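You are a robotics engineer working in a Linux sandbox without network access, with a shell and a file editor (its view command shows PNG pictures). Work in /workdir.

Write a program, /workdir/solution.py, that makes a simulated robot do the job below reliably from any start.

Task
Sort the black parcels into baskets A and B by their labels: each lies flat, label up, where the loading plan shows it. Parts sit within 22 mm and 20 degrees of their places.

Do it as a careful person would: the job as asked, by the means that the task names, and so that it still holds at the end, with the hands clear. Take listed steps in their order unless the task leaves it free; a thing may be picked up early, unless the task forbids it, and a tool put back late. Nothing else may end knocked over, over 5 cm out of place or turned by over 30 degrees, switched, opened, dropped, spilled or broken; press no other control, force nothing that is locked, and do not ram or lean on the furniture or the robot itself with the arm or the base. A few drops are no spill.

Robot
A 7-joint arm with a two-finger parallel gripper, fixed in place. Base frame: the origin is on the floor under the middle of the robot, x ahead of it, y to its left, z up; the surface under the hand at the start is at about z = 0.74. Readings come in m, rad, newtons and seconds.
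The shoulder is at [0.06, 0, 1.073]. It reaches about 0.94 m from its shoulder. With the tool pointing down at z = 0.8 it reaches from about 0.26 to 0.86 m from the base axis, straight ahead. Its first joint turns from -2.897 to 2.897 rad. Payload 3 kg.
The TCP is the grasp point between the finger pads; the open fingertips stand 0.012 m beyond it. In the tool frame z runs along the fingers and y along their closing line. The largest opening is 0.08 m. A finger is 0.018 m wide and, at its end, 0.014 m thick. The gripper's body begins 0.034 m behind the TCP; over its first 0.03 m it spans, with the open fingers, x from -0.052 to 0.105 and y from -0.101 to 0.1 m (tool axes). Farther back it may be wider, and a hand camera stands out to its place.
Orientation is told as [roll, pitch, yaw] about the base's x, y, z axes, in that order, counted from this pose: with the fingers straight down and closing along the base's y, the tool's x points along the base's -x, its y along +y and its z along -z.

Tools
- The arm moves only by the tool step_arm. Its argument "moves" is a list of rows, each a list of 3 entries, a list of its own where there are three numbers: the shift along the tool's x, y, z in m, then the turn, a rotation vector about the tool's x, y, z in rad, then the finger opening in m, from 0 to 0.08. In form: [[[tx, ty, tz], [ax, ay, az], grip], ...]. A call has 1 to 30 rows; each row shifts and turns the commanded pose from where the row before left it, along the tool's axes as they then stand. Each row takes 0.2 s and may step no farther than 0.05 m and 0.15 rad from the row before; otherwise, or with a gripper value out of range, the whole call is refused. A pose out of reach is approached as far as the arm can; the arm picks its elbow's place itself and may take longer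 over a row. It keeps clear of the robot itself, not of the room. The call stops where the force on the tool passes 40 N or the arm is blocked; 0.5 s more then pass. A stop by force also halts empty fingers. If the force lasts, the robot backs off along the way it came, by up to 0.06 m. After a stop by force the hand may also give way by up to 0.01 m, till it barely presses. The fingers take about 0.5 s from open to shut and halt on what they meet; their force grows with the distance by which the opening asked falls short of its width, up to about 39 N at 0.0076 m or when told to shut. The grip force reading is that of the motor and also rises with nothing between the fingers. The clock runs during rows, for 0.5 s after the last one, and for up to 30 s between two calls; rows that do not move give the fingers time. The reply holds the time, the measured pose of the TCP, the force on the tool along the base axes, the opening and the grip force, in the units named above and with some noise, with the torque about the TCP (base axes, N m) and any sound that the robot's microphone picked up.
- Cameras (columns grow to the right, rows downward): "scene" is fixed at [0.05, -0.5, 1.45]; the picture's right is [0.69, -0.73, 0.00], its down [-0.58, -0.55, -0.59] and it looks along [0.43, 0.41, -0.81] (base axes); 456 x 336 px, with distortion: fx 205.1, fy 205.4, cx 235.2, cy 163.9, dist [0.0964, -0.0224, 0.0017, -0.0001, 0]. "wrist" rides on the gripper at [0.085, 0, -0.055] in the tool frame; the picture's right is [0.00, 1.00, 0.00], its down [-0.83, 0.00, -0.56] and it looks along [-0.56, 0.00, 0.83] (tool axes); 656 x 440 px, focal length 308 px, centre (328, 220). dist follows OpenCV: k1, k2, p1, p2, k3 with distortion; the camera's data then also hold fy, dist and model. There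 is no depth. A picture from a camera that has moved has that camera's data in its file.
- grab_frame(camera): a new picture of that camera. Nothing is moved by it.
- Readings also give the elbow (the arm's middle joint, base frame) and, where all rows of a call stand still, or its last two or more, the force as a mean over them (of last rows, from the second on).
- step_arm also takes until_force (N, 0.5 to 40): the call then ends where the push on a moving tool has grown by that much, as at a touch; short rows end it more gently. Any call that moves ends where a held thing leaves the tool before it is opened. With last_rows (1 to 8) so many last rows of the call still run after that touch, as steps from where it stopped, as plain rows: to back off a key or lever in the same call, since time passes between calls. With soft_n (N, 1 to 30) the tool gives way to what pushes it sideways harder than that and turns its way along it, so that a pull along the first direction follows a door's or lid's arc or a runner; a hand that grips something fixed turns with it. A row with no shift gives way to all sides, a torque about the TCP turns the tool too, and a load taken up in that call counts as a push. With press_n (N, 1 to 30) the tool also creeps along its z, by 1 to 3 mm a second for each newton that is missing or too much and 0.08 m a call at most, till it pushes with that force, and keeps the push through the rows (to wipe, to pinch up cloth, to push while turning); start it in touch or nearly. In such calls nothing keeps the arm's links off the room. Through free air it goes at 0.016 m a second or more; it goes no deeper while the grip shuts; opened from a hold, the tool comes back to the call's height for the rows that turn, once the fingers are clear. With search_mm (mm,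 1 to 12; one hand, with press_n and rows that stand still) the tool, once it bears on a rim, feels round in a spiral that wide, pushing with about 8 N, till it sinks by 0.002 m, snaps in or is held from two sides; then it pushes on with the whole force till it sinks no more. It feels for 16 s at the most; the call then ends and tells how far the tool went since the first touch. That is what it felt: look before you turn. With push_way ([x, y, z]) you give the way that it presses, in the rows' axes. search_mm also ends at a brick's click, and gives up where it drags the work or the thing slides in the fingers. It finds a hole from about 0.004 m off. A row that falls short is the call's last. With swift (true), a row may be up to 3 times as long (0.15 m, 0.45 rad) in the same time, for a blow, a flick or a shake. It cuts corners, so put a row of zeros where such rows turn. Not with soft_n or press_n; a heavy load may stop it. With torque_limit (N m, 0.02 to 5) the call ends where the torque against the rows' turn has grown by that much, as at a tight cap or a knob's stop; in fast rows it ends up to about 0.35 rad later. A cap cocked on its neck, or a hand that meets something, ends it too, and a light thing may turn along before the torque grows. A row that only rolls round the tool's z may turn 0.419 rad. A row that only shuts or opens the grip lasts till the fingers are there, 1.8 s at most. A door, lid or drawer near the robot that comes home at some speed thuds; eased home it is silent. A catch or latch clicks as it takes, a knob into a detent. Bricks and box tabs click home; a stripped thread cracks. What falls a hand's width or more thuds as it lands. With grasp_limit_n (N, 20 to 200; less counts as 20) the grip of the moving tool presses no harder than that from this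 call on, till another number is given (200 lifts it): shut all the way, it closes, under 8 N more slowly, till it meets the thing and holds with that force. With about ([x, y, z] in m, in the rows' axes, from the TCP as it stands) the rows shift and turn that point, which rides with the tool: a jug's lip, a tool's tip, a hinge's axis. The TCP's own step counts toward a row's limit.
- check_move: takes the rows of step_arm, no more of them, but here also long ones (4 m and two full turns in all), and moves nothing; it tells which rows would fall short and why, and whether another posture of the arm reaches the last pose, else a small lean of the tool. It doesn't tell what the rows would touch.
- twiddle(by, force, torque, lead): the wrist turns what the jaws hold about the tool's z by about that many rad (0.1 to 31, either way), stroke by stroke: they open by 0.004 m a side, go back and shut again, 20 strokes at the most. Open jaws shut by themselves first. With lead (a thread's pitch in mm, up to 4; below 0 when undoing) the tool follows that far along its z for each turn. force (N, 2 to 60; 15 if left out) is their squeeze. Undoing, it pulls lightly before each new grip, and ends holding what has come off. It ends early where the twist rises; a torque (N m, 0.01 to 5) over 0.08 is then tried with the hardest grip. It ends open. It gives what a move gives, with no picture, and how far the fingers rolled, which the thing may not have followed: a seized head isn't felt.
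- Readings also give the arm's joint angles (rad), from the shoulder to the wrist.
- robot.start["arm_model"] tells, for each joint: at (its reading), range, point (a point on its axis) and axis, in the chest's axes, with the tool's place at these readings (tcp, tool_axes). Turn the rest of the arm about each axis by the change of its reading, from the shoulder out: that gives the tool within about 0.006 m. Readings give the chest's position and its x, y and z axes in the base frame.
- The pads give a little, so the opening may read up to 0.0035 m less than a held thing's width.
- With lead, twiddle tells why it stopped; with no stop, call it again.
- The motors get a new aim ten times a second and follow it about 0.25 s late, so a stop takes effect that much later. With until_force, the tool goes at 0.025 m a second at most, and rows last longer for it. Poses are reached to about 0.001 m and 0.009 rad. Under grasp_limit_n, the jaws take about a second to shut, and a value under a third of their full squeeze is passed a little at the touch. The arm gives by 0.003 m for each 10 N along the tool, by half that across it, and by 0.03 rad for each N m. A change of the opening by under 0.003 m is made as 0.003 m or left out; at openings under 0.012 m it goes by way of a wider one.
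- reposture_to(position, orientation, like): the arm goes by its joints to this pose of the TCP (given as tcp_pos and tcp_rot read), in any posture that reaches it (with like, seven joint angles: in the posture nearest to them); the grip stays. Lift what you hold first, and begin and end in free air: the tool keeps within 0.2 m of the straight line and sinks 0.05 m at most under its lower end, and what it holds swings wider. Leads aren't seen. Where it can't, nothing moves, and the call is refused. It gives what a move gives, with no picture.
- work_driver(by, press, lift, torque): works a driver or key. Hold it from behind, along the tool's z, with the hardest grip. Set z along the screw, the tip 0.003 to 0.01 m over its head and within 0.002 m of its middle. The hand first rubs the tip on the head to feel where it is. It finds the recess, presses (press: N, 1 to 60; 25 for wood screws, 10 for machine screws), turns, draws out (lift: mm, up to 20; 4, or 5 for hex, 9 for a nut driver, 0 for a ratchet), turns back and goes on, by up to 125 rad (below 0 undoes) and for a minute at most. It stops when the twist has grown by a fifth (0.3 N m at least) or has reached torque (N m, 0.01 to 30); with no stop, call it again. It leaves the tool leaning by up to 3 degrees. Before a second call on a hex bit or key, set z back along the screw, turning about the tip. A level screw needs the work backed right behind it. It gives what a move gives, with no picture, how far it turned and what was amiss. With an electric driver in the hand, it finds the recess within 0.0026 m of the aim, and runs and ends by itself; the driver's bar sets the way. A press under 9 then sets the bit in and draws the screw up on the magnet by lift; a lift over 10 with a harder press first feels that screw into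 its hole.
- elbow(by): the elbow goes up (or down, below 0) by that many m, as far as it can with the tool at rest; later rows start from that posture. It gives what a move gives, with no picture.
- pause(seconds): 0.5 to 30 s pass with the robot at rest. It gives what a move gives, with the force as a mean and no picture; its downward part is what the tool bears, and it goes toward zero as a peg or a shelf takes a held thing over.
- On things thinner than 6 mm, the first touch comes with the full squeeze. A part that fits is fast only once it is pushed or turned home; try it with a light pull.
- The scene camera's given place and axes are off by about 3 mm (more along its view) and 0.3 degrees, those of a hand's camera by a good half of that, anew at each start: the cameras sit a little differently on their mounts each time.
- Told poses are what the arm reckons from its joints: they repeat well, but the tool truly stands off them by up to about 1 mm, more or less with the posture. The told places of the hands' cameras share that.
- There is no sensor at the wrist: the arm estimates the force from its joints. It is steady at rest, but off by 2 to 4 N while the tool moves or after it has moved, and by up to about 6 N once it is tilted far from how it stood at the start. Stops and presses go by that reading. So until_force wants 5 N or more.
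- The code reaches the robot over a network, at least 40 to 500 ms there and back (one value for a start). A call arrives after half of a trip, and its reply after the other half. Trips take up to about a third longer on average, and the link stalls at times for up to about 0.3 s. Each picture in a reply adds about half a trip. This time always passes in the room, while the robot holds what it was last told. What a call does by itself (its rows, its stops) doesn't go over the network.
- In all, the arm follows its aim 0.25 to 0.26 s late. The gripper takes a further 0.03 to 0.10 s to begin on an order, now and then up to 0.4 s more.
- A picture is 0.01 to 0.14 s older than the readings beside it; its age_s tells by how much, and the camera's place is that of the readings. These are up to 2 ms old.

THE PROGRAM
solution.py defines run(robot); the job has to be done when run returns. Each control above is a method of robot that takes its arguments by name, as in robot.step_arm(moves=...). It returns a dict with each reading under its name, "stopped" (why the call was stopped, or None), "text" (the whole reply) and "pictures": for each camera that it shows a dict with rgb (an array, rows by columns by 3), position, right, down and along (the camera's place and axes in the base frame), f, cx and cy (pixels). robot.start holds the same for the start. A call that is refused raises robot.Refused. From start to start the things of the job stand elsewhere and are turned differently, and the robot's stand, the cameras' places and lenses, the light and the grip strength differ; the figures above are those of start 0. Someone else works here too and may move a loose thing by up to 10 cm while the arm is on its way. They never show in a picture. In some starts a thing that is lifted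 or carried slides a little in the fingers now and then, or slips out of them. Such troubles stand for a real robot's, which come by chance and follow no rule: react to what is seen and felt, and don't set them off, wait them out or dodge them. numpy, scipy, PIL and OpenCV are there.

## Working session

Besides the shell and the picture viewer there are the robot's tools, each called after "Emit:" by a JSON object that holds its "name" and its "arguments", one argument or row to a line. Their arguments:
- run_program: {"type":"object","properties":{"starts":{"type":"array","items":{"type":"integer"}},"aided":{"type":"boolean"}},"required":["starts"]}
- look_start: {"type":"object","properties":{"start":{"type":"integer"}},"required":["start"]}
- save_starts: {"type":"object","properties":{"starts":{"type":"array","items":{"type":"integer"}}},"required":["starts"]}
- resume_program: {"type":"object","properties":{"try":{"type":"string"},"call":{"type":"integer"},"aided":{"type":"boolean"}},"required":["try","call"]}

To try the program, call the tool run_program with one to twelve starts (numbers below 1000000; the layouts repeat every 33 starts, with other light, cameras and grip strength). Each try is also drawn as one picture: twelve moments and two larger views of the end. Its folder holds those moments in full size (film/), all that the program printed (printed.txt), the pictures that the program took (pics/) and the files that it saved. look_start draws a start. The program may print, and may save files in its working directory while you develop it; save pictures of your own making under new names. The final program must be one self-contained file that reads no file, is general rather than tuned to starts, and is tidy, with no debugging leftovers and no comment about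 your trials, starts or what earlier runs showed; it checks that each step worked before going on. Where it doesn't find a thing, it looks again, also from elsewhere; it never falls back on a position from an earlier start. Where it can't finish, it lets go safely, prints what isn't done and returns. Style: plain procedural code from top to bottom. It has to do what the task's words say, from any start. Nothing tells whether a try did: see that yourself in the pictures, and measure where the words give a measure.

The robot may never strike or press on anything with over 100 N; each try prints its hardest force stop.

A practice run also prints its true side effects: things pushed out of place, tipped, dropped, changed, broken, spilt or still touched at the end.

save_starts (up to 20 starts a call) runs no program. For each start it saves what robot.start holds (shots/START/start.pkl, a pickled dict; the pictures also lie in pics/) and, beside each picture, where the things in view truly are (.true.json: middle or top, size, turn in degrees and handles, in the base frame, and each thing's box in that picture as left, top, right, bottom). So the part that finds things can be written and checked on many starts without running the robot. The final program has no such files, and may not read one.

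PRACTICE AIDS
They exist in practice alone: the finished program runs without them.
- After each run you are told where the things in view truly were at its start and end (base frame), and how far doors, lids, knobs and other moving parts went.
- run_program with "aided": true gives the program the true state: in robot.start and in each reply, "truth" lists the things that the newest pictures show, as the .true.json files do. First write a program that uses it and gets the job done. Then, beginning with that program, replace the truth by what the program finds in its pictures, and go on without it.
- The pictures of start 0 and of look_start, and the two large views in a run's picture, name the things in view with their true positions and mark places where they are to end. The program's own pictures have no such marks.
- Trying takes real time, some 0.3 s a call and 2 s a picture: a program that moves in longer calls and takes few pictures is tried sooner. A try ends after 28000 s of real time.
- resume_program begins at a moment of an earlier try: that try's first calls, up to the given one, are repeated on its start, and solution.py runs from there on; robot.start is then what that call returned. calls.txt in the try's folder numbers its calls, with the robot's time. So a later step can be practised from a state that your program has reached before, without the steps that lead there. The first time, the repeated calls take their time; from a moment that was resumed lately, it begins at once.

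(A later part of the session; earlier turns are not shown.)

Emit:
{"name": "run_program", "arguments": {
  "starts": [18,10,15,6],
  "aided": true
}}

```text
start 18: the program ran to its end; ended at 121 s after 85 calls; force stops 0; side effects: none; picture: runs/009_start18/film.png
truly, at the start (base frame, m): route parcel middle [0.728, 0.368, 0.752], turned 143.0 degrees; route parcel middle [0.004, 0.654, 0.756], turned -17.0 degrees; route parcel middle [0.494, 0.261, 0.753], turned 57.0 degrees; route parcel middle [-0.01, 0.834, 0.754], turned -119.0 degrees; route parcel middle [0.503, 0.024, 0.751], turned -132.0 degrees; route parcel middle [0.233, 0.778, 0.755], turned 155.0 degrees; route parcel middle [0.609, 0.253, 0.757], turned -128.0 degrees; route parcel middle [-0.128, 0.781, 0.755], turned -143.0 degrees; route parcel middle [-0.083, 0.562, 0.754], turned -38.0 degrees; route parcel middle [0.66, 0.139, 0.75], turned 88.0 degrees; route parcel middle [-0.074, 0.739, 0.753], turned 42.0 degrees; route parcel middle [0.128, 0.732, 0.755], turned -39.0 degrees; route parcel middle [0.425, 0.111, 0.752], turned -11.0 degrees; double basket middle [0.269, 0.438, 0.785], turned -45.0 degrees
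truly, at the end (base frame, m): route parcel middle [0.728, 0.368, 0.752], turned 143.0 degrees; route parcel middle [0.004, 0.654, 0.756], turned -17.0 degrees; route parcel middle [0.494, 0.261, 0.753], turned 57.0 degrees; route parcel middle [-0.01, 0.834, 0.754], turned -119.0 degrees; route parcel middle [0.503, 0.024, 0.751], turned -132.0 degrees; route parcel middle [0.233, 0.778, 0.755], turned 155.0 degrees; route parcel middle [0.609, 0.253, 0.757], turned -128.0 degrees; route parcel middle [-0.128, 0.781, 0.755], turned -143.0 degrees; route parcel middle [-0.083, 0.562, 0.754], turned -38.0 degrees; route parcel middle [0.66, 0.139, 0.75], turned 88.0 degrees; route parcel middle [-0.074, 0.739, 0.753], turned 42.0 degrees; route parcel middle [0.128, 0.732, 0.755], turned -39.0 degrees; route parcel middle [0.425, 0.111, 0.752], turned -11.0 degrees; double basket middle [0.273, 0.436, 0.785], turned -45.0 degrees; loading plan middle [0.548, 0.614, 0.873], turned -46.0 degrees
truly, parts that move: brown mailer right inner wall turns from 90 (shut) to 0 (open) degrees: 0 at the start, 0 to 0 on the way, 0 at the end
33, 0.426, -0.051, 1.651, -0.017, 1.588, -0.063]
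side [ 0.53  0.13  1.   70.   10.  ] True True [0.311, -0.021, 0.005, 2.265, -0.161, 1.011, -0.813]
side [ 0.65  0.27  1.   60.    0.  ] True True [0.408, 0.386, 0.017, 1.742, -0.009, 1.016, -0.616]
side [ 0.67  0.28  1.   30.   10.  ] True True [0.475, 0.552, -0.054, 1.436, 0.007, 1.326, -0.099]
side [-4.0e-02  6.8e-01  1.0e+00  7.0e+01  1.0e+01] True True [1.384, 0.658, 0.445, 1.328, -0.183, 1.361, 0.595]
side [-0.04  0.7   1.   20.   10.  ] True True [1.417, 0.623, 0.333, 1.388, -0.021, 1.199, 1.353]
side [ 2.0e-02  7.8e-01  9.5e-01  3.0e+01 -2.5e+01] True True [1.641, 0.77, 0.084, 1.29, -0.559, 0.979, 1.47]
side [  0.07   0.77   0.98  60.   -10.  ] True True [1.354, 0.735, 0.318, 1.283, -0.354, 1.019, 0.696]
col -0.0775 True True [1.222, 0.22, 0.044, 2.34, -0.012, 0.588, 2.061]
    True -0.00029999999999996696 [1.531, 0.534, -0.218, 2.292, 0.312, 0.346, 1.831] (array([0., 0.]), 0.0)
col 0.0775 True True [1.025, 0.101, -0.058, 2.52, 0.016, 0.518, -1.401]
    True 0.00019999999999997797 [1.058, 0.44, -0.066, 2.471, 0.136, 0.23, -1.491] (array([0., 0.]), 0.0)
col -0.16749999999999998 True True [1.395, 0.332, 0.017, 2.168, -0.009, 0.646, -0.937]
    True 0.00029999999999996696 [1.401, 0.597, 0.005, 2.133, -0.005, 0.41, -0.949] (array([0., 0.]), 0.0)
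col 0.16749999999999998 True True [1.276, 0.089, -0.492, 2.548, 0.08, 0.517, 1.501]
    True 0.0 [1.168, 0.459, -0.3, 2.471, 0.518, 0.262, 1.187] (array([0., 0.]), 0.0)
probe [0.71 0.71 0.  ] (array([0., 0.]), 0.0)
   0.03 [-0.0003  0.0302  0.0218] (array([-0.0007,  0.0007]), 0.0)
   0.032 [0.0003 0.0319 0.0223] (array([-0.0007,  0.0007]), 0.0)
   0.034 [-0.0003  0.0339  0.0222] (array([0.    , 0.0014]), 0.0)
   0.036 [0.     0.0361 0.0224] (array([-0.0007,  0.0035]), 1.0)
probe [-0.71 -0.71 -0.  ] (array([-0.0007,  0.0035]), 1.0)
   0.03 [ 0.0002 -0.0301  0.0219] (array([-0.0007,  0.0035]), 1.0)
   0.032 [ 0.0001 -0.0321  0.0218] (array([-0.0007,  0.0035]), 1.0)
   0.034 [ 0.0003 -0.0333  0.0219] (array([0.    , 0.0028]), 1.0)
   0.036 [-0.0003 -0.0361  0.0222] (array([0.    , 0.0014]), 0.0)
probe [ 0.71 -0.71  0.  ] (array([0.    , 0.0014]), 0.0)
   0.004 [0.0037 0.0002 0.0218] (array([0.    , 0.0014]), 0.0)
   0.006 [ 0.0057 -0.0001  0.0219] (array([0.    , 0.0014]), 0.0)
   0.008 [ 0.0077 -0.0002  0.0222] (array([0.    , 0.0014]), 0.0)
   0.01 [0.0107 0.0001 0.0219] (array([0.0014, 0.0014]), 0.0)
   0.012 [0.0121 0.0001 0.022 ] (array([0.0042, 0.0014]), 0.0)

start 10: the program ran to its end; ended at 104 s after 85 calls; force stops 0; side effects: none; picture: runs/009_start10/film.png
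truly, at the start (base frame, m): route parcel middle [0.736, 0.201, 0.752], turned 78.0 degrees; route parcel middle [0.101, 0.628, 0.756], turned -24.0 degrees; route parcel middle [0.632, 0.23, 0.753], turned 23.0 degrees; route parcel middle [0.202, 0.827, 0.754], turned -128.0 degrees; route parcel middle [0.588, 0.063, 0.751], turned -120.0 degrees; route parcel middle [0.316, 0.786, 0.755], turned 59.0 degrees; route parcel middle [0.757, 0.365, 0.757], turned 139.0 degrees; route parcel middle [0.02, 0.835, 0.755], turned 21.0 degrees; route parcel middle [0.022, 0.565, 0.754], turned -3.0 degrees; route parcel middle [0.678, 0.121, 0.75], turned 118.0 degrees; route parcel middle [0.025, 0.72, 0.753], turned 69.0 degrees; route parcel middle [0.172, 0.722, 0.755], turned -71.0 degrees; route parcel middle [0.528, 0.117, 0.752], turned -153.0 degrees; double basket middle [0.339, 0.438, 0.785], turned -45.0 degrees
truly, at the end (base frame, m): route parcel middle [0.736, 0.201, 0.752], turned 78.0 degrees; route parcel middle [0.101, 0.628, 0.756], turned -24.0 degrees; route parcel middle [0.632, 0.23, 0.753], turned 23.0 degrees; route parcel middle [0.202, 0.827, 0.754], turned -128.0 degrees; route parcel middle [0.588, 0.063, 0.751], turned -120.0 degrees; route parcel middle [0.316, 0.786, 0.755], turned 59.0 degrees; route parcel middle [0.757, 0.365, 0.757], turned 139.0 degrees; route parcel middle [0.02, 0.835, 0.755], turned 21.0 degrees; route parcel middle [0.022, 0.565, 0.754], turned -3.0 degrees; route parcel middle [0.678, 0.121, 0.75], turned 118.0 degrees; route parcel middle [0.025, 0.72, 0.753], turned 69.0 degrees; route parcel middle [0.172, 0.722, 0.755], turned -71.0 degrees; route parcel middle [0.528, 0.117, 0.752], turned -153.0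 degrees; double basket middle [0.341, 0.436, 0.785], turned -45.0 degrees; loading plan middle [0.598, 0.607, 0.873], turned -42.0 degrees
truly, parts that move: brown mailer right inner wall turns from 90 (shut) to 0 (open) degrees: 0 at the start, 0 to 0 on the way, 0 at the end
.787]
side [ 0.66  0.15  0.99 20.   30.  ] True True [0.49, 0.695, -0.335, 1.265, 0.131, 1.74, -0.19]
side [ 0.6   0.13  1.   70.   10.  ] True True [0.534, 0.176, -0.264, 2.025, -0.117, 1.051, -0.888]
side [ 0.72  0.27  1.   60.    0.  ] True True [0.545, 0.604, -0.213, 1.408, 0.129, 1.145, -0.728]
side [ 0.72  0.27  1.   30.    5.  ] True True [0.583, 0.672, -0.283, 1.281, 0.171, 1.299, -0.223]
side [3.0e-02 6.8e-01 1.0e+00 7.0e+01 1.0e+01] True True [1.471, 0.6, 0.182, 1.368, -0.038, 1.34, 0.417]
side [ 0.03  0.7   1.   20.   10.  ] True True [1.501, 0.588, 0.086, 1.403, 0.124, 1.213, 1.182]
side [  0.1    0.78   0.96  30.   -20.  ] True True [1.656, 0.789, -0.124, 1.23, -0.251, 0.967, 1.175]
side [  0.14   0.77   0.98  60.   -10.  ] True True [1.433, 0.717, 0.073, 1.278, -0.148, 0.991, 0.513]
col -0.0775 True True [1.388, 0.288, -0.239, 2.253, 0.11, 0.607, 1.852]
    True 0.0 [1.346, 0.571, -0.173, 2.204, 0.257, 0.386, 1.744] (array([0., 0.]), 0.0)
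col 0.0775 True True [0.798, 0.202, 0.054, 2.368, -0.023, 0.576, -1.487]
    True -0.0007000000000000339 [0.827, 0.506, 0.021, 2.33, -0.033, 0.304, -1.48] (array([0., 0.]), 0.0)
col -0.16749999999999998 True True [1.129, 0.374, 0.161, 2.107, -0.094, 0.672, -1.004]
    True -0.00029999999999996696 [1.168, 0.632, 0.11, 2.07, -0.131, 0.449, -0.984] (array([0., 0.]), 0.0)
col 0.16749999999999998 True True [1.112, 0.222, -0.421, 2.365, 0.162, 0.583, 1.353]
    True -0.000500000000000056 [1.009, 0.534, -0.274, 2.304, 0.412, 0.353, 1.169] (array([0., 0.]), 0.0)
probe [0.71 0.71 0.  ] (array([0., 0.]), 0.0)
   0.03 [0.0003 0.0303 0.0223] (array([0., 0.]), 0.0)
   0.032 [0.0002 0.0317 0.0223] (array([-0.0007,  0.0007]), 0.0)
   0.034 [-0.0003  0.0336  0.0225] (array([0.    , 0.0014]), 0.0)
   0.036 [0.     0.0359 0.0213] (array([-0.0007,  0.0021]), 1.0)
probe [-0.71 -0.71 -0.  ] (array([-0.0007,  0.0021]), 1.0)
   0.03 [ 0.0002 -0.0305  0.0224] (array([-0.0007,  0.0021]), 1.0)
   0.032 [-0.0003 -0.0319  0.0213] (array([-0.0007,  0.0021]), 1.0)
   0.034 [ 0.0006 -0.0339  0.0225] (array([-0.0007,  0.0021]), 1.0)
   0.036 [-0.0003 -0.0359  0.0224] (array([0.    , 0.0014]), 0.0)
   0.038 [-0.0003 -0.038   0.0212] (array([0., 0.]), 0.0)
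probe [ 0.71 -0.71  0.  ] (array([0., 0.]), 0.0)
   0.004 [ 0.0046 -0.      0.0223] (array([0., 0.]), 0.0)
   0.006 [0.0054 0.0001 0.0222] (array([0., 0.]), 0.0)
   0.008 [ 0.0086 -0.0002  0.022 ] (array([0.0014, 0.    ]), 0.0)
   0.01 [0.0098 0.0002 0.0221] (array([0.0028, 0.    ]), 0.0)

start 15: the program ran to its end; ended at 115 s after 85 calls; force stops 0; side effects: none; picture: runs/009_start15/film.png
truly, at the start (base frame, m): route parcel middle [0.708, -0.414, 0.752], turned 90.0 degrees; route parcel middle [0.425, 0.27, 0.756], turned -80.0 degrees; route parcel middle [0.378, -0.317, 0.753], turned -6.0 degrees; route parcel middle [0.68, 0.476, 0.754], turned 72.0 degrees; route parcel middle [0.427, -0.521, 0.751], turned -65.0 degrees; route parcel middle [0.649, 0.352, 0.755], turned -168.0 degrees; route parcel middle [0.654, -0.317, 0.757], turned -175.0 degrees; route parcel middle [0.328, 0.448, 0.755], turned 29.0 degrees; route parcel middle [0.34, 0.33, 0.754], turned 4.0 degrees; route parcel middle [0.555, -0.389, 0.75], turned -79.0 degrees; route parcel middle [0.523, 0.423, 0.753], turned -9.0 degrees; route parcel middle [0.501, 0.313, 0.755], turned -94.0 degrees; route parcel middle [0.352, -0.379, 0.752], turned -176.0 degrees; double basket middle [0.45, -0.03, 0.785], turned -90.0 degrees
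truly, at the end (base frame, m): route parcel middle [0.708, -0.414, 0.752], turned 90.0 degrees; route parcel middle [0.425, 0.27, 0.756], turned -80.0 degrees; route parcel middle [0.378, -0.317, 0.753], turned -6.0 degrees; route parcel middle [0.68, 0.476, 0.754], turned 72.0 degrees; route parcel middle [0.427, -0.521, 0.751], turned -65.0 degrees; route parcel middle [0.649, 0.352, 0.755], turned -168.0 degrees; route parcel middle [0.654, -0.317, 0.757], turned -175.0 degrees; route parcel middle [0.328, 0.448, 0.755], turned 29.0 degrees; route parcel middle [0.34, 0.33, 0.754], turned 4.0 degrees; route parcel middle [0.555, -0.389, 0.75], turned -79.0 degrees; route parcel middle [0.523, 0.423, 0.753], turned -9.0 degrees; route parcel middle [0.501, 0.313, 0.755], turned -94.0 degrees; route parcel middle [0.352, -0.379, 0.752], turned -176.0 degrees; double basket middle [0.45, -0.034, 0.785], turned -90.0 degrees; loading plan middle [0.72, 0.057, 0.873], turned -91.0 degrees
truly, parts that move: brown mailer right inner wall turns from 90 (shut) to 0 (open) degrees: 0 at the start, 0 to 0 on the way, 0 at the end
]
side [  0.48  -0.46   0.99 -25.    30.  ] True True [-0.255, 0.778, -0.768, 1.318, 0.25, 1.693, -0.574]
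side [ 0.42 -0.43  1.   25.   10.  ] True True [-0.059, 0.22, -0.803, 2.056, -0.009, 0.979, -1.288]
side [ 0.6  -0.42  1.   15.    0.  ] True True [-0.155, 0.583, -0.634, 1.559, 0.37, 1.122, -1.136]
side [  0.62  -0.43   1.   -15.    10.  ] True True [-0.199, 0.791, -0.682, 1.21, 0.387, 1.449, -0.572]
side [ 0.48  0.4   0.99 25.   30.  ] True True [0.93, 0.51, -0.265, 1.55, 0.241, 1.614, 0.176]
side [  0.42   0.37   1.   -25.    10.  ] True True [1.066, 0.037, -0.314, 2.208, 0.215, 0.97, 1.059]
side [  0.6    0.36   1.   -15.     0.  ] True True [0.944, 0.412, -0.401, 1.744, 0.178, 1.025, 0.74]
side [ 0.62  0.37  1.   15.   10.  ] True True [0.78, 0.567, -0.283, 1.436, 0.208, 1.333, 0.201]
col -0.0775 True True [0.665, -0.087, -0.564, 2.749, -0.108, 0.468, 1.772]
    True -0.00039999999999995595 [0.499, 0.37, -0.241, 2.66, 0.62, 0.15, 1.227] (array([0., 0.]), 0.0)
col 0.0775 True True [1.098, -0.253, -1.456, 2.697, -0.522, 0.531, -1.468]
    True -0.00019999999999997797 [2.004, -0.506, -2.484, 2.564, -1.08, 0.34, -1.058] (array([0., 0.]), 0.0)
col -0.16749999999999998 True True [1.395, -0.038, -1.07, 2.683, -0.073, 0.478, -1.18]
    True 0.00039999999999995595 [0.981, 0.445, -0.471, 2.569, 0.866, 0.258, -1.868] (array([0., 0.]), 0.0)
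col 0.16749999999999998 True True [0.721, 0.093, -1.161, 2.609, 0.183, 0.499, 0.976]
    True -0.0007000000000000339 [0.237, 0.506, -0.545, 2.491, 0.888, 0.326, 0.454] (array([0., 0.]), 0.0)
probe [1. 0. 0.] (array([0., 0.]), 0.0)
   0.03 [0.0004 0.0299 0.022 ] (array([0., 0.]), 0.0)
   0.032 [-0.0001  0.0322  0.0221] (array([0.   , 0.001]), 0.0)
   0.034 [-0.0006  0.0345  0.0221] (array([0.   , 0.002]), 1.0)
probe [-1. -0. -0.] (array([0.   , 0.002]), 1.0)
   0.03 [-0.0003 -0.0296  0.0217] (array([0.   , 0.002]), 1.0)
   0.032 [ 0.0002 -0.0316  0.0215] (array([0.   , 0.002]), 1.0)
   0.034 [ 0.0005 -0.034   0.0228] (array([0.   , 0.002]), 1.0)
   0.036 [-0.0007 -0.0362  0.0219] (array([0.   , 0.001]), 0.0)
   0.038 [ 0.0006 -0.0376  0.0217] (array([0.001, 0.   ]), 0.0)
probe [ 0. -1.  0.] (array([0.001, 0.   ]), 0.0)
   0.004 [ 0.0045 -0.0001  0.0218] (array([0.001, 0.   ]), 0.0)
   0.006 [0.0054 0.     0.0224] (array([0.001, 0.   ]), 0.0)
   0.008 [0.0083 0.0001 0.0221] (array([0.001, 0.   ]), 0.0)
   0.01 [ 0.0095 -0.0001  0.0226] (array([0.001, 0.   ]), 0.0)
   0.012 [0.0119 0.0003 0.0215] (array([0.004, 0.   ]), 0.0)

start 6: the program ran to its end; ended at 122 s after 84 calls; force stops 0; side effects: none; picture: runs/009_start6/film.png
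truly, at the start (base frame, m): route parcel middle [0.768, 0.3, 0.752], turned 151.0 degrees; route parcel middle [0.021, 0.631, 0.756], turned -12.0 degrees; route parcel middle [0.525, 0.21, 0.753], turned 40.0 degrees; route parcel middle [0.052, 0.815, 0.754], turned 7.0 degrees; route parcel middle [0.621, 0.092, 0.751], turned -176.0 degrees; route parcel middle [0.226, 0.771, 0.755], turned -64.0 degrees; route parcel middle [0.595, 0.326, 0.757], turned 34.0 degrees; route parcel middle [-0.183, 0.67, 0.755], turned 102.0 degrees; route parcel middle [-0.071, 0.605, 0.754], turned -38.0 degrees; route parcel middle [0.635, 0.237, 0.75], turned 132.0 degrees; route parcel middle [-0.083, 0.749, 0.753], turned 12.0 degrees; route parcel middle [0.106, 0.725, 0.755], turned -66.0 degrees; route parcel middle [0.462, 0.123, 0.752], turned 44.0 degrees
truly, at the end (base frame, m): route parcel middle [0.768, 0.3, 0.752], turned 151.0 degrees; route parcel middle [0.021, 0.631, 0.756], turned -12.0 degrees; route parcel middle [0.525, 0.21, 0.753], turned 40.0 degrees; route parcel middle [0.052, 0.815, 0.754], turned 7.0 degrees; route parcel middle [0.621, 0.092, 0.751], turned -176.0 degrees; route parcel middle [0.226, 0.771, 0.755], turned -64.0 degrees; route parcel middle [0.595, 0.326, 0.757], turned 34.0 degrees; route parcel middle [-0.183, 0.67, 0.755], turned 102.0 degrees; route parcel middle [-0.071, 0.605, 0.754], turned -38.0 degrees; route parcel middle [0.635, 0.237, 0.75], turned 132.0 degrees; route parcel middle [-0.083, 0.749, 0.753], turned 12.0 degrees; route parcel middle [0.106, 0.725, 0.755], turned -66.0 degrees; route parcel middle [0.462, 0.123, 0.752], turned 44.0 degrees; double basket middle [0.27, 0.437, 0.785], turned -45.0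 degrees; loading plan middle [0.546, 0.633, 0.873], turned -36.0 degrees
truly, parts that move: brown mailer right inner wall turns from 90 (shut) to 0 (open) degrees: 0 at the start, 0 to 0 on the way, 0 at the end
, 0.717, 0.894]
side [ 0.59  0.15  0.99 20.   30.  ] True True [0.188, 0.433, 0.122, 1.644, -0.072, 1.59, -0.019]
side [ 0.53  0.13  1.   70.   10.  ] True True [0.138, -0.017, 0.178, 2.26, -0.162, 1.016, -0.817]
side [ 0.65  0.27  1.   60.    0.  ] True True [0.225, 0.389, 0.222, 1.749, -0.094, 1.016, -0.567]
side [ 0.67  0.28  1.   30.   10.  ] True True [0.326, 0.56, 0.136, 1.426, -0.087, 1.335, -0.044]
side [-4.0e-02  6.8e-01  1.0e+00  7.0e+01  1.0e+01] True True [1.279, 0.698, 0.602, 1.332, -0.29, 1.367, 0.654]
side [-0.04  0.7   1.   20.   10.  ] True True [1.311, 0.656, 0.483, 1.375, -0.124, 1.213, 1.401]
side [ 2.0e-02  7.8e-01  9.5e-01  3.0e+01 -2.5e+01] True True [1.553, 0.78, 0.216, 1.283, -0.665, 1.014, 1.52]
side [  0.07   0.77   0.98  60.   -10.  ] True True [1.269, 0.761, 0.445, 1.274, -0.454, 1.044, 0.737]
col -0.0775 True True [1.227, 0.222, 0.042, 2.344, -0.024, 0.574, 2.077]
    True 0.0 [1.499, 0.531, -0.192, 2.292, 0.3, 0.342, 1.838] (array([0., 0.]), 0.0)
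col 0.0775 True True [1.004, 0.101, -0.035, 2.52, 0.016, 0.52, -1.4]
    True -0.00039999999999995595 [1.056, 0.442, -0.065, 2.471, 0.117, 0.225, -1.473] (array([0., 0.]), 0.0)
col -0.16749999999999998 True True [1.384, 0.328, 0.024, 2.171, -0.014, 0.642, -0.935]
    True -0.00029999999999996696 [1.393, 0.599, 0.016, 2.133, -0.016, 0.407, -0.935] (array([0., 0.]), 0.0)
col 0.16749999999999998 True True [1.267, 0.094, -0.483, 2.546, 0.089, 0.513, 1.496]
    True 0.00039999999999995595 [1.152, 0.456, -0.286, 2.475, 0.508, 0.258, 1.18] (array([0., 0.]), 0.0)
probe [0.71 0.71 0.  ] (array([0., 0.]), 0.0)
   0.03 [0.0001 0.0298 0.0222] (array([0., 0.]), 0.0)
   0.032 [0.0001 0.032  0.0223] (array([-0.0007,  0.0007]), 0.0)
   0.034 [-0.0002  0.0344  0.0221] (array([-0.0007,  0.0021]), 1.0)
probe [-0.71 -0.71 -0.  ] (array([-0.0007,  0.0021]), 1.0)
   0.03 [ 0.     -0.0301  0.0224] (array([-0.0007,  0.0021]), 1.0)
   0.032 [-0.0003 -0.032   0.0216] (array([-0.0007,  0.0021]), 1.0)
   0.034 [ 0.0004 -0.0337  0.0215] (array([-0.0007,  0.0021]), 1.0)
   0.036 [ 0.0004 -0.0364  0.0224] (array([-0.0007,  0.0007]), 0.0)
   0.038 [-0.0008 -0.0383  0.0219] (array([-0.0007, -0.0007]), 0.0)
probe [ 0.71 -0.71  0.  ] (array([-0.0007, -0.0007]), 0.0)
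   0.004 [ 0.0038 -0.0003  0.0222] (array([-0.0007, -0.0007]), 0.0)
   0.006 [ 0.0067 -0.0004  0.0222] (array([-0.0007, -0.0007]), 0.0)
   0.008 [ 0.0077 -0.0004  0.0213] (array([0., 0.]), 0.0)
   0.01 [0.0098 0.0011 0.0226] (array([0.0014, 0.    ]), 0.0)
```

```bash
cd /workdir && ls -la . src dev runs && cat src/10_head.py src/20_geom.py
```

```text
.:
total 116
drwxr-xr-x 10 agent agent  4096 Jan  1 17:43 .
drwxr-xr-x 22 root  root   4096 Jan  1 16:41 ..
-rwxr-xr-x  1 agent agent   120 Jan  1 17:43 build.sh
-rw-r--r--  1 agent agent 12570 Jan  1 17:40 built.py
-rw-r--r--  1 agent agent  3769 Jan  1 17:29 collect.py
drwxr-xr-x  2 agent agent  4096 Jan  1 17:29 data
drwxr-xr-x  2 agent agent  4096 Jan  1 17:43 dev
-rw-r--r--  1 agent agent  1529 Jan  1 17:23 exp_base.py
-rw-r--r--  1 agent agent   752 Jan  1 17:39 lib.py
drwxr-xr-x  2 agent agent  4096 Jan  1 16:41 pics
drwxr-xr-x 16 agent agent  4096 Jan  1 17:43 runs
-rw-r--r--  1 agent agent   609 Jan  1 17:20 sheet.py
drwxr-xr-x 22 agent agent  4096 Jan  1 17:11 shots
-rw-r--r--  1 agent agent 19420 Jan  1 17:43 solution.py
drwxr-xr-x  2 agent agent  4096 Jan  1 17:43 src
drwxr-xr-x  3 agent agent  4096 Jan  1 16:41 start0
-rw-r--r--  1 agent agent  1099 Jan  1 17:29 t_basket0.py
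-rw-r--r--  1 agent agent  1533 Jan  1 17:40 t_cal.py
-rw-r--r--  1 agent agent   819 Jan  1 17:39 t_lab.py
-rw-r--r--  1 agent agent  1730 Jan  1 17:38 t_meas.py
-rw-r--r--  1 agent agent  1008 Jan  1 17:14 util.py
drwxr-xr-x  2 agent agent  4096 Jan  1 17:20 v

dev:
total 12
drwxr-xr-x  2 agent agent 4096 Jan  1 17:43 .
drwxr-xr-x 10 agent agent 4096 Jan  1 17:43 ..
-rw-r--r--  1 agent agent 2868 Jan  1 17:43 collect2.py

runs:
total 64
drwxr-xr-x 16 agent agent 4096 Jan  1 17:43 .
drwxr-xr-x 10 agent agent 4096 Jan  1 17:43 ..
drwxr-xr-x  3 agent agent 4096 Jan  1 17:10 001_start0
drwxr-xr-x  3 agent agent 4096 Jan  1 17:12 003_start2
drwxr-xr-x  4 agent agent 4096 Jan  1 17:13 004_start2
drwxr-xr-x  4 agent agent 4096 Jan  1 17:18 005_start2
drwxr-xr-x  4 agent agent 4096 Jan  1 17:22 006_start2
drwxr-xr-x  4 agent agent 4096 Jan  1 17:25 007_start2
drwxr-xr-x  4 agent agent 4096 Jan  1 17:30 008_start0
drwxr-xr-x  4 agent agent 4096 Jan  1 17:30 008_start3
drwxr-xr-x  4 agent agent 4096 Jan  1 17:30 008_start6
drwxr-xr-x  4 agent agent 4096 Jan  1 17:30 008_start9
drwxr-xr-x  4 agent agent 4096 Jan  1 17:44 009_start10
drwxr-xr-x  4 agent agent 4096 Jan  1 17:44 009_start15
drwxr-xr-x  4 agent agent 4096 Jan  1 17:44 009_start18
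drwxr-xr-x  4 agent agent 4096 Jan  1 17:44 009_start6

src:
total 32
drwxr-xr-x  2 agent agent 4096 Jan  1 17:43 .
drwxr-xr-x 10 agent agent 4096 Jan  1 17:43 ..
-rw-r--r--  1 agent agent 1344 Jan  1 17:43 10_head.py
-rw-r--r--  1 agent agent 6180 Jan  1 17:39 20_geom.py
-rw-r--r--  1 agent agent 5062 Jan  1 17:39 30_read.py
-rw-r--r--  1 agent agent 3966 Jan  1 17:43 40_arm.py
"""Sorts the black parcels into baskets A and B as the loading plan shows them.

The robot finds the baskets, reads the plan and surveys the table with its hand
camera. It then loads one parcel after the other, end rows first. The hand is too
wide to reach the ends of a basket, so a parcel for an end row is set down in the
middle and pushed home. A parcel that cannot be gripped is dragged clear, and one
whose label is not up is turned over in quarter turns.

Lengths are in metres and angles in degrees.
"""
from itertools import combinations, product
from types import SimpleNamespace as Record

import cv2
import numpy as np
from scipy.optimize import least_squares, linear_sum_assignment
from scipy.spatial.transform import Rotation

TABLE = 0.74
UP = np.array([0.0, 0.0, 1.0])

# The two baskets stand side by side. In their frame u runs across both of them to
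# the right, v away from the robot and the origin lies on the table between them.
BASKET_PITCH = 0.245
BASKET_FLOOR = TABLE + 0.003
BASKET_TOP = TABLE + 0.089
RIM_EDGE = TABLE + 0.082
RIM_HALF = np.array([0.120, 0.150])
MOUTH_HALF = np.array([0.109, 0.139])
FLOOR_HALF = np.array([0.097, 0.126])
RIM_CORNER = 0.032

CAMERA_ON_TOOL = np.array([0.085, 0.0, -0.055])
TOOL_DOWN = np.diag([-1.0, 1.0, -1.0])
FINGER_TIP = 0.012
FINGER_THICK = 0.0145
WIDEST = 0.08
GRIP_FORCE = 22


# ---------------------------------------------------------------- geometry

def wrap(angle, period=360):
    return (angle + period / 2) % period - period / 2


def heading(vector):
    return np.degrees(np.arctan2(vector[1], vector[0]))


def direction(yaw):
    return np.array([np.cos(np.radians(yaw)), np.sin(np.radians(yaw)), 0.0])


def turned(yaw):
    return np.column_stack([direction(yaw), direction(yaw + 90), UP])


def unit(vector):
    return vector / np.linalg.norm(vector, axis=-1, keepdims=True)


def at_height(point, z):
    return np.array([point[0], point[1], z])


def grid(*axes):
    return np.stack(np.meshgrid(*axes, indexing="ij"), -1).reshape(-1, len(axes))


def box_corners(low, high):
    return grid(*zip(low, high))


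def rounded_distance(points, half, radius):
    """Signed distance of plane points from a rectangle with rounded corners."""
    q = np.abs(points) - half + radius
    return np.linalg.norm(np.maximum(q, 0), axis=-1) + np.minimum(q.max(-1), 0) - radius


def rounded_outline(half, radius, step):
    """Points along a rectangle with rounded corners, and their outward normals."""
    core = np.asarray(half) - radius
    points, normals = [], []
    for axis, sign in product((0, 1), (-1, 1)):
        for along in np.arange(-core[1 - axis], core[1 - axis], step):
            points.append(np.roll([sign * core[axis], along], axis))
            normals.append(np.roll([sign, 0.0], axis))
    for angle in np.arange(1, 360, np.degrees(step / radius)):
        normals.append(direction(angle)[:2])
        points.append(np.sign(normals[-1]) * core)
    return np.array(points) + radius * np.array(normals), np.array(normals)


# ---------------------------------------------------------------- pictures

def make_view(picture):
    rgb = np.asarray(picture["rgb"], np.float32)
    smooth = cv2.GaussianBlur(rgb, (0, 0), 0.8)
    return Record(
        position=np.array(picture["position"], float),
        axes=np.array([picture[key] for key in ("right", "down", "along")], float),
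        focus=np.array([picture["f"], picture.get("fy", picture["f"])]),
        centre=np.array([picture["cx"], picture["cy"]]) - 0.5,
        distortion=picture.get("dist"),
        grey=rgb[..., :2].mean(-1),
        bright=smooth.max(-1),
        green=smooth[..., 1] - np.maximum(smooth[..., 0], smooth[..., 2]),
        hidden=np.zeros(rgb.shape[:2], np.uint8))


def project(view, points):
    """Pixels of base frame points; those beside or behind the camera fall far outside."""
    local = (np.asarray(points) - view.position) @ view.axes.T
    flat = local[..., :2] / np.maximum(local[..., 2:], 1e-3)
    if view.distortion is not None:
        square = np.minimum((flat ** 2).sum(-1, keepdims=True), 4.0)
        flat = flat * (1 + view.distortion[0] * square + view.distortion[1] * square ** 2)
    return np.clip(view.centre + view.focus * flat, -2e4, 2e4)


def rays(view, pixels):
    return (np.asarray(pixels) - view.centre) / view.focus @ view.axes[:2] + view.axes[2]


def on_level(view, pixels, z):
    sight = rays(view, pixels)
    return view.position + sight * (z - view.position[2]) / np.minimum(sight[..., 2:], -1e-3)


def sample(image, pixels, outside=0.0):
    flat = np.asarray(pixels, np.float32).reshape(-1, 2)
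    padded = np.pad(flat, ((0, -len(flat) % 512 + 512), (0, 0))).reshape(-1, 512, 2)
    values = cv2.remap(image, padded, None, cv2.INTER_LINEAR, borderValue=outside)
    return values.ravel()[:len(flat)].reshape(np.shape(pixels)[:-1])


def triangulate(views, pixels):
    """The points that the views show at these pixels, and the worst miss in pixels."""
    sight = np.array([unit(rays(view, seen)) for view, seen in zip(views, pixels)])
    across = np.eye(3) - sight[..., :, None] * sight[..., None, :]
    pull = np.einsum("vpij,vj->pi", across, [view.position for view in views])
    points = np.linalg.solve(across.sum(0) + 1e-9 * np.eye(3), pull[..., None])[..., 0]
    return points, max(np.abs(project(view, points) - seen).max() for view, seen in zip(views, pixels))


def falling_edges(image, pixels, normals, reach):
    """Where the image falls most steeply along each normal, and the levels on both sides."""
    steps = np.arange(-reach - 2, reach + 2.01, 0.5)
    profile = sample(image, pixels[:, None] + steps[:, None] * normals[:, None])
    fall = np.maximum(profile[:, 2:-6] + profile[:, 3:-5] - profile[:, 5:-3] - profile[:, 6:-2], 1e-3)
    steps = steps[4:-4]
    peak = np.argmax(fall * (1 - 0.4 * (steps / reach) ** 2), axis=1)
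    weight = fall ** 2 * (np.abs(steps - steps[peak, None]) < 1.3)
    rows = np.arange(len(peak))
    return (weight @ steps) / weight.sum(1), profile[rows, peak], profile[rows, peak + 8]


def fit_quad(image, outline):
    """The four sharp corners of a bright four-sided patch, clockwise in the picture."""
    hull = cv2.convexHull(outline).astype(np.float32)
    if len(hull) < 4:
        return None
    quad = cv2.approxPolyN(hull, 4).reshape(-1, 2).astype(float)
    if len(quad) != 4 or cv2.contourArea(outline) < 0.7 * cv2.contourArea(np.float32(quad)):
        return None
    if cv2.contourArea(np.float32(quad), True) < 0:
        quad = quad[::-1]
    for reach in (3.0, 1.5):
        lines = []
        for start, end in zip(quad, np.roll(quad, -1, 0)):
            if np.linalg.norm(end - start) < 6:
                return None
            normals = np.tile(unit(end - start)[::-1] * [1, -1], (16, 1))
            points = np.linspace(start, end, 22)[3:-3]
            points += falling_edges(image, points, normals, reach)[0][:, None] * normals
            dx, dy, x, y = cv2.fitLine(np.float32(points), cv2.DIST_L1, 0, 0.01, 0.01).ravel()
            lines.append([dy, -dx, dx * y - dy * x])
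        meet = np.cross(np.roll(lines, 1, 0), lines)
        if np.abs(meet[:, 2]).min() < 0.2:
            return None
        quad = (meet[:, :2] / meet[:, 2:]).astype(float)
    return quad


def straightened(image, quad, width, height):
    frame = np.float32([[0, 0], [width, 0], [width, height], [0, height]]) - 0.5
    return cv2.warpPerspective(image, cv2.getPerspectiveTransform(np.float32(quad), frame), (width, height))
```

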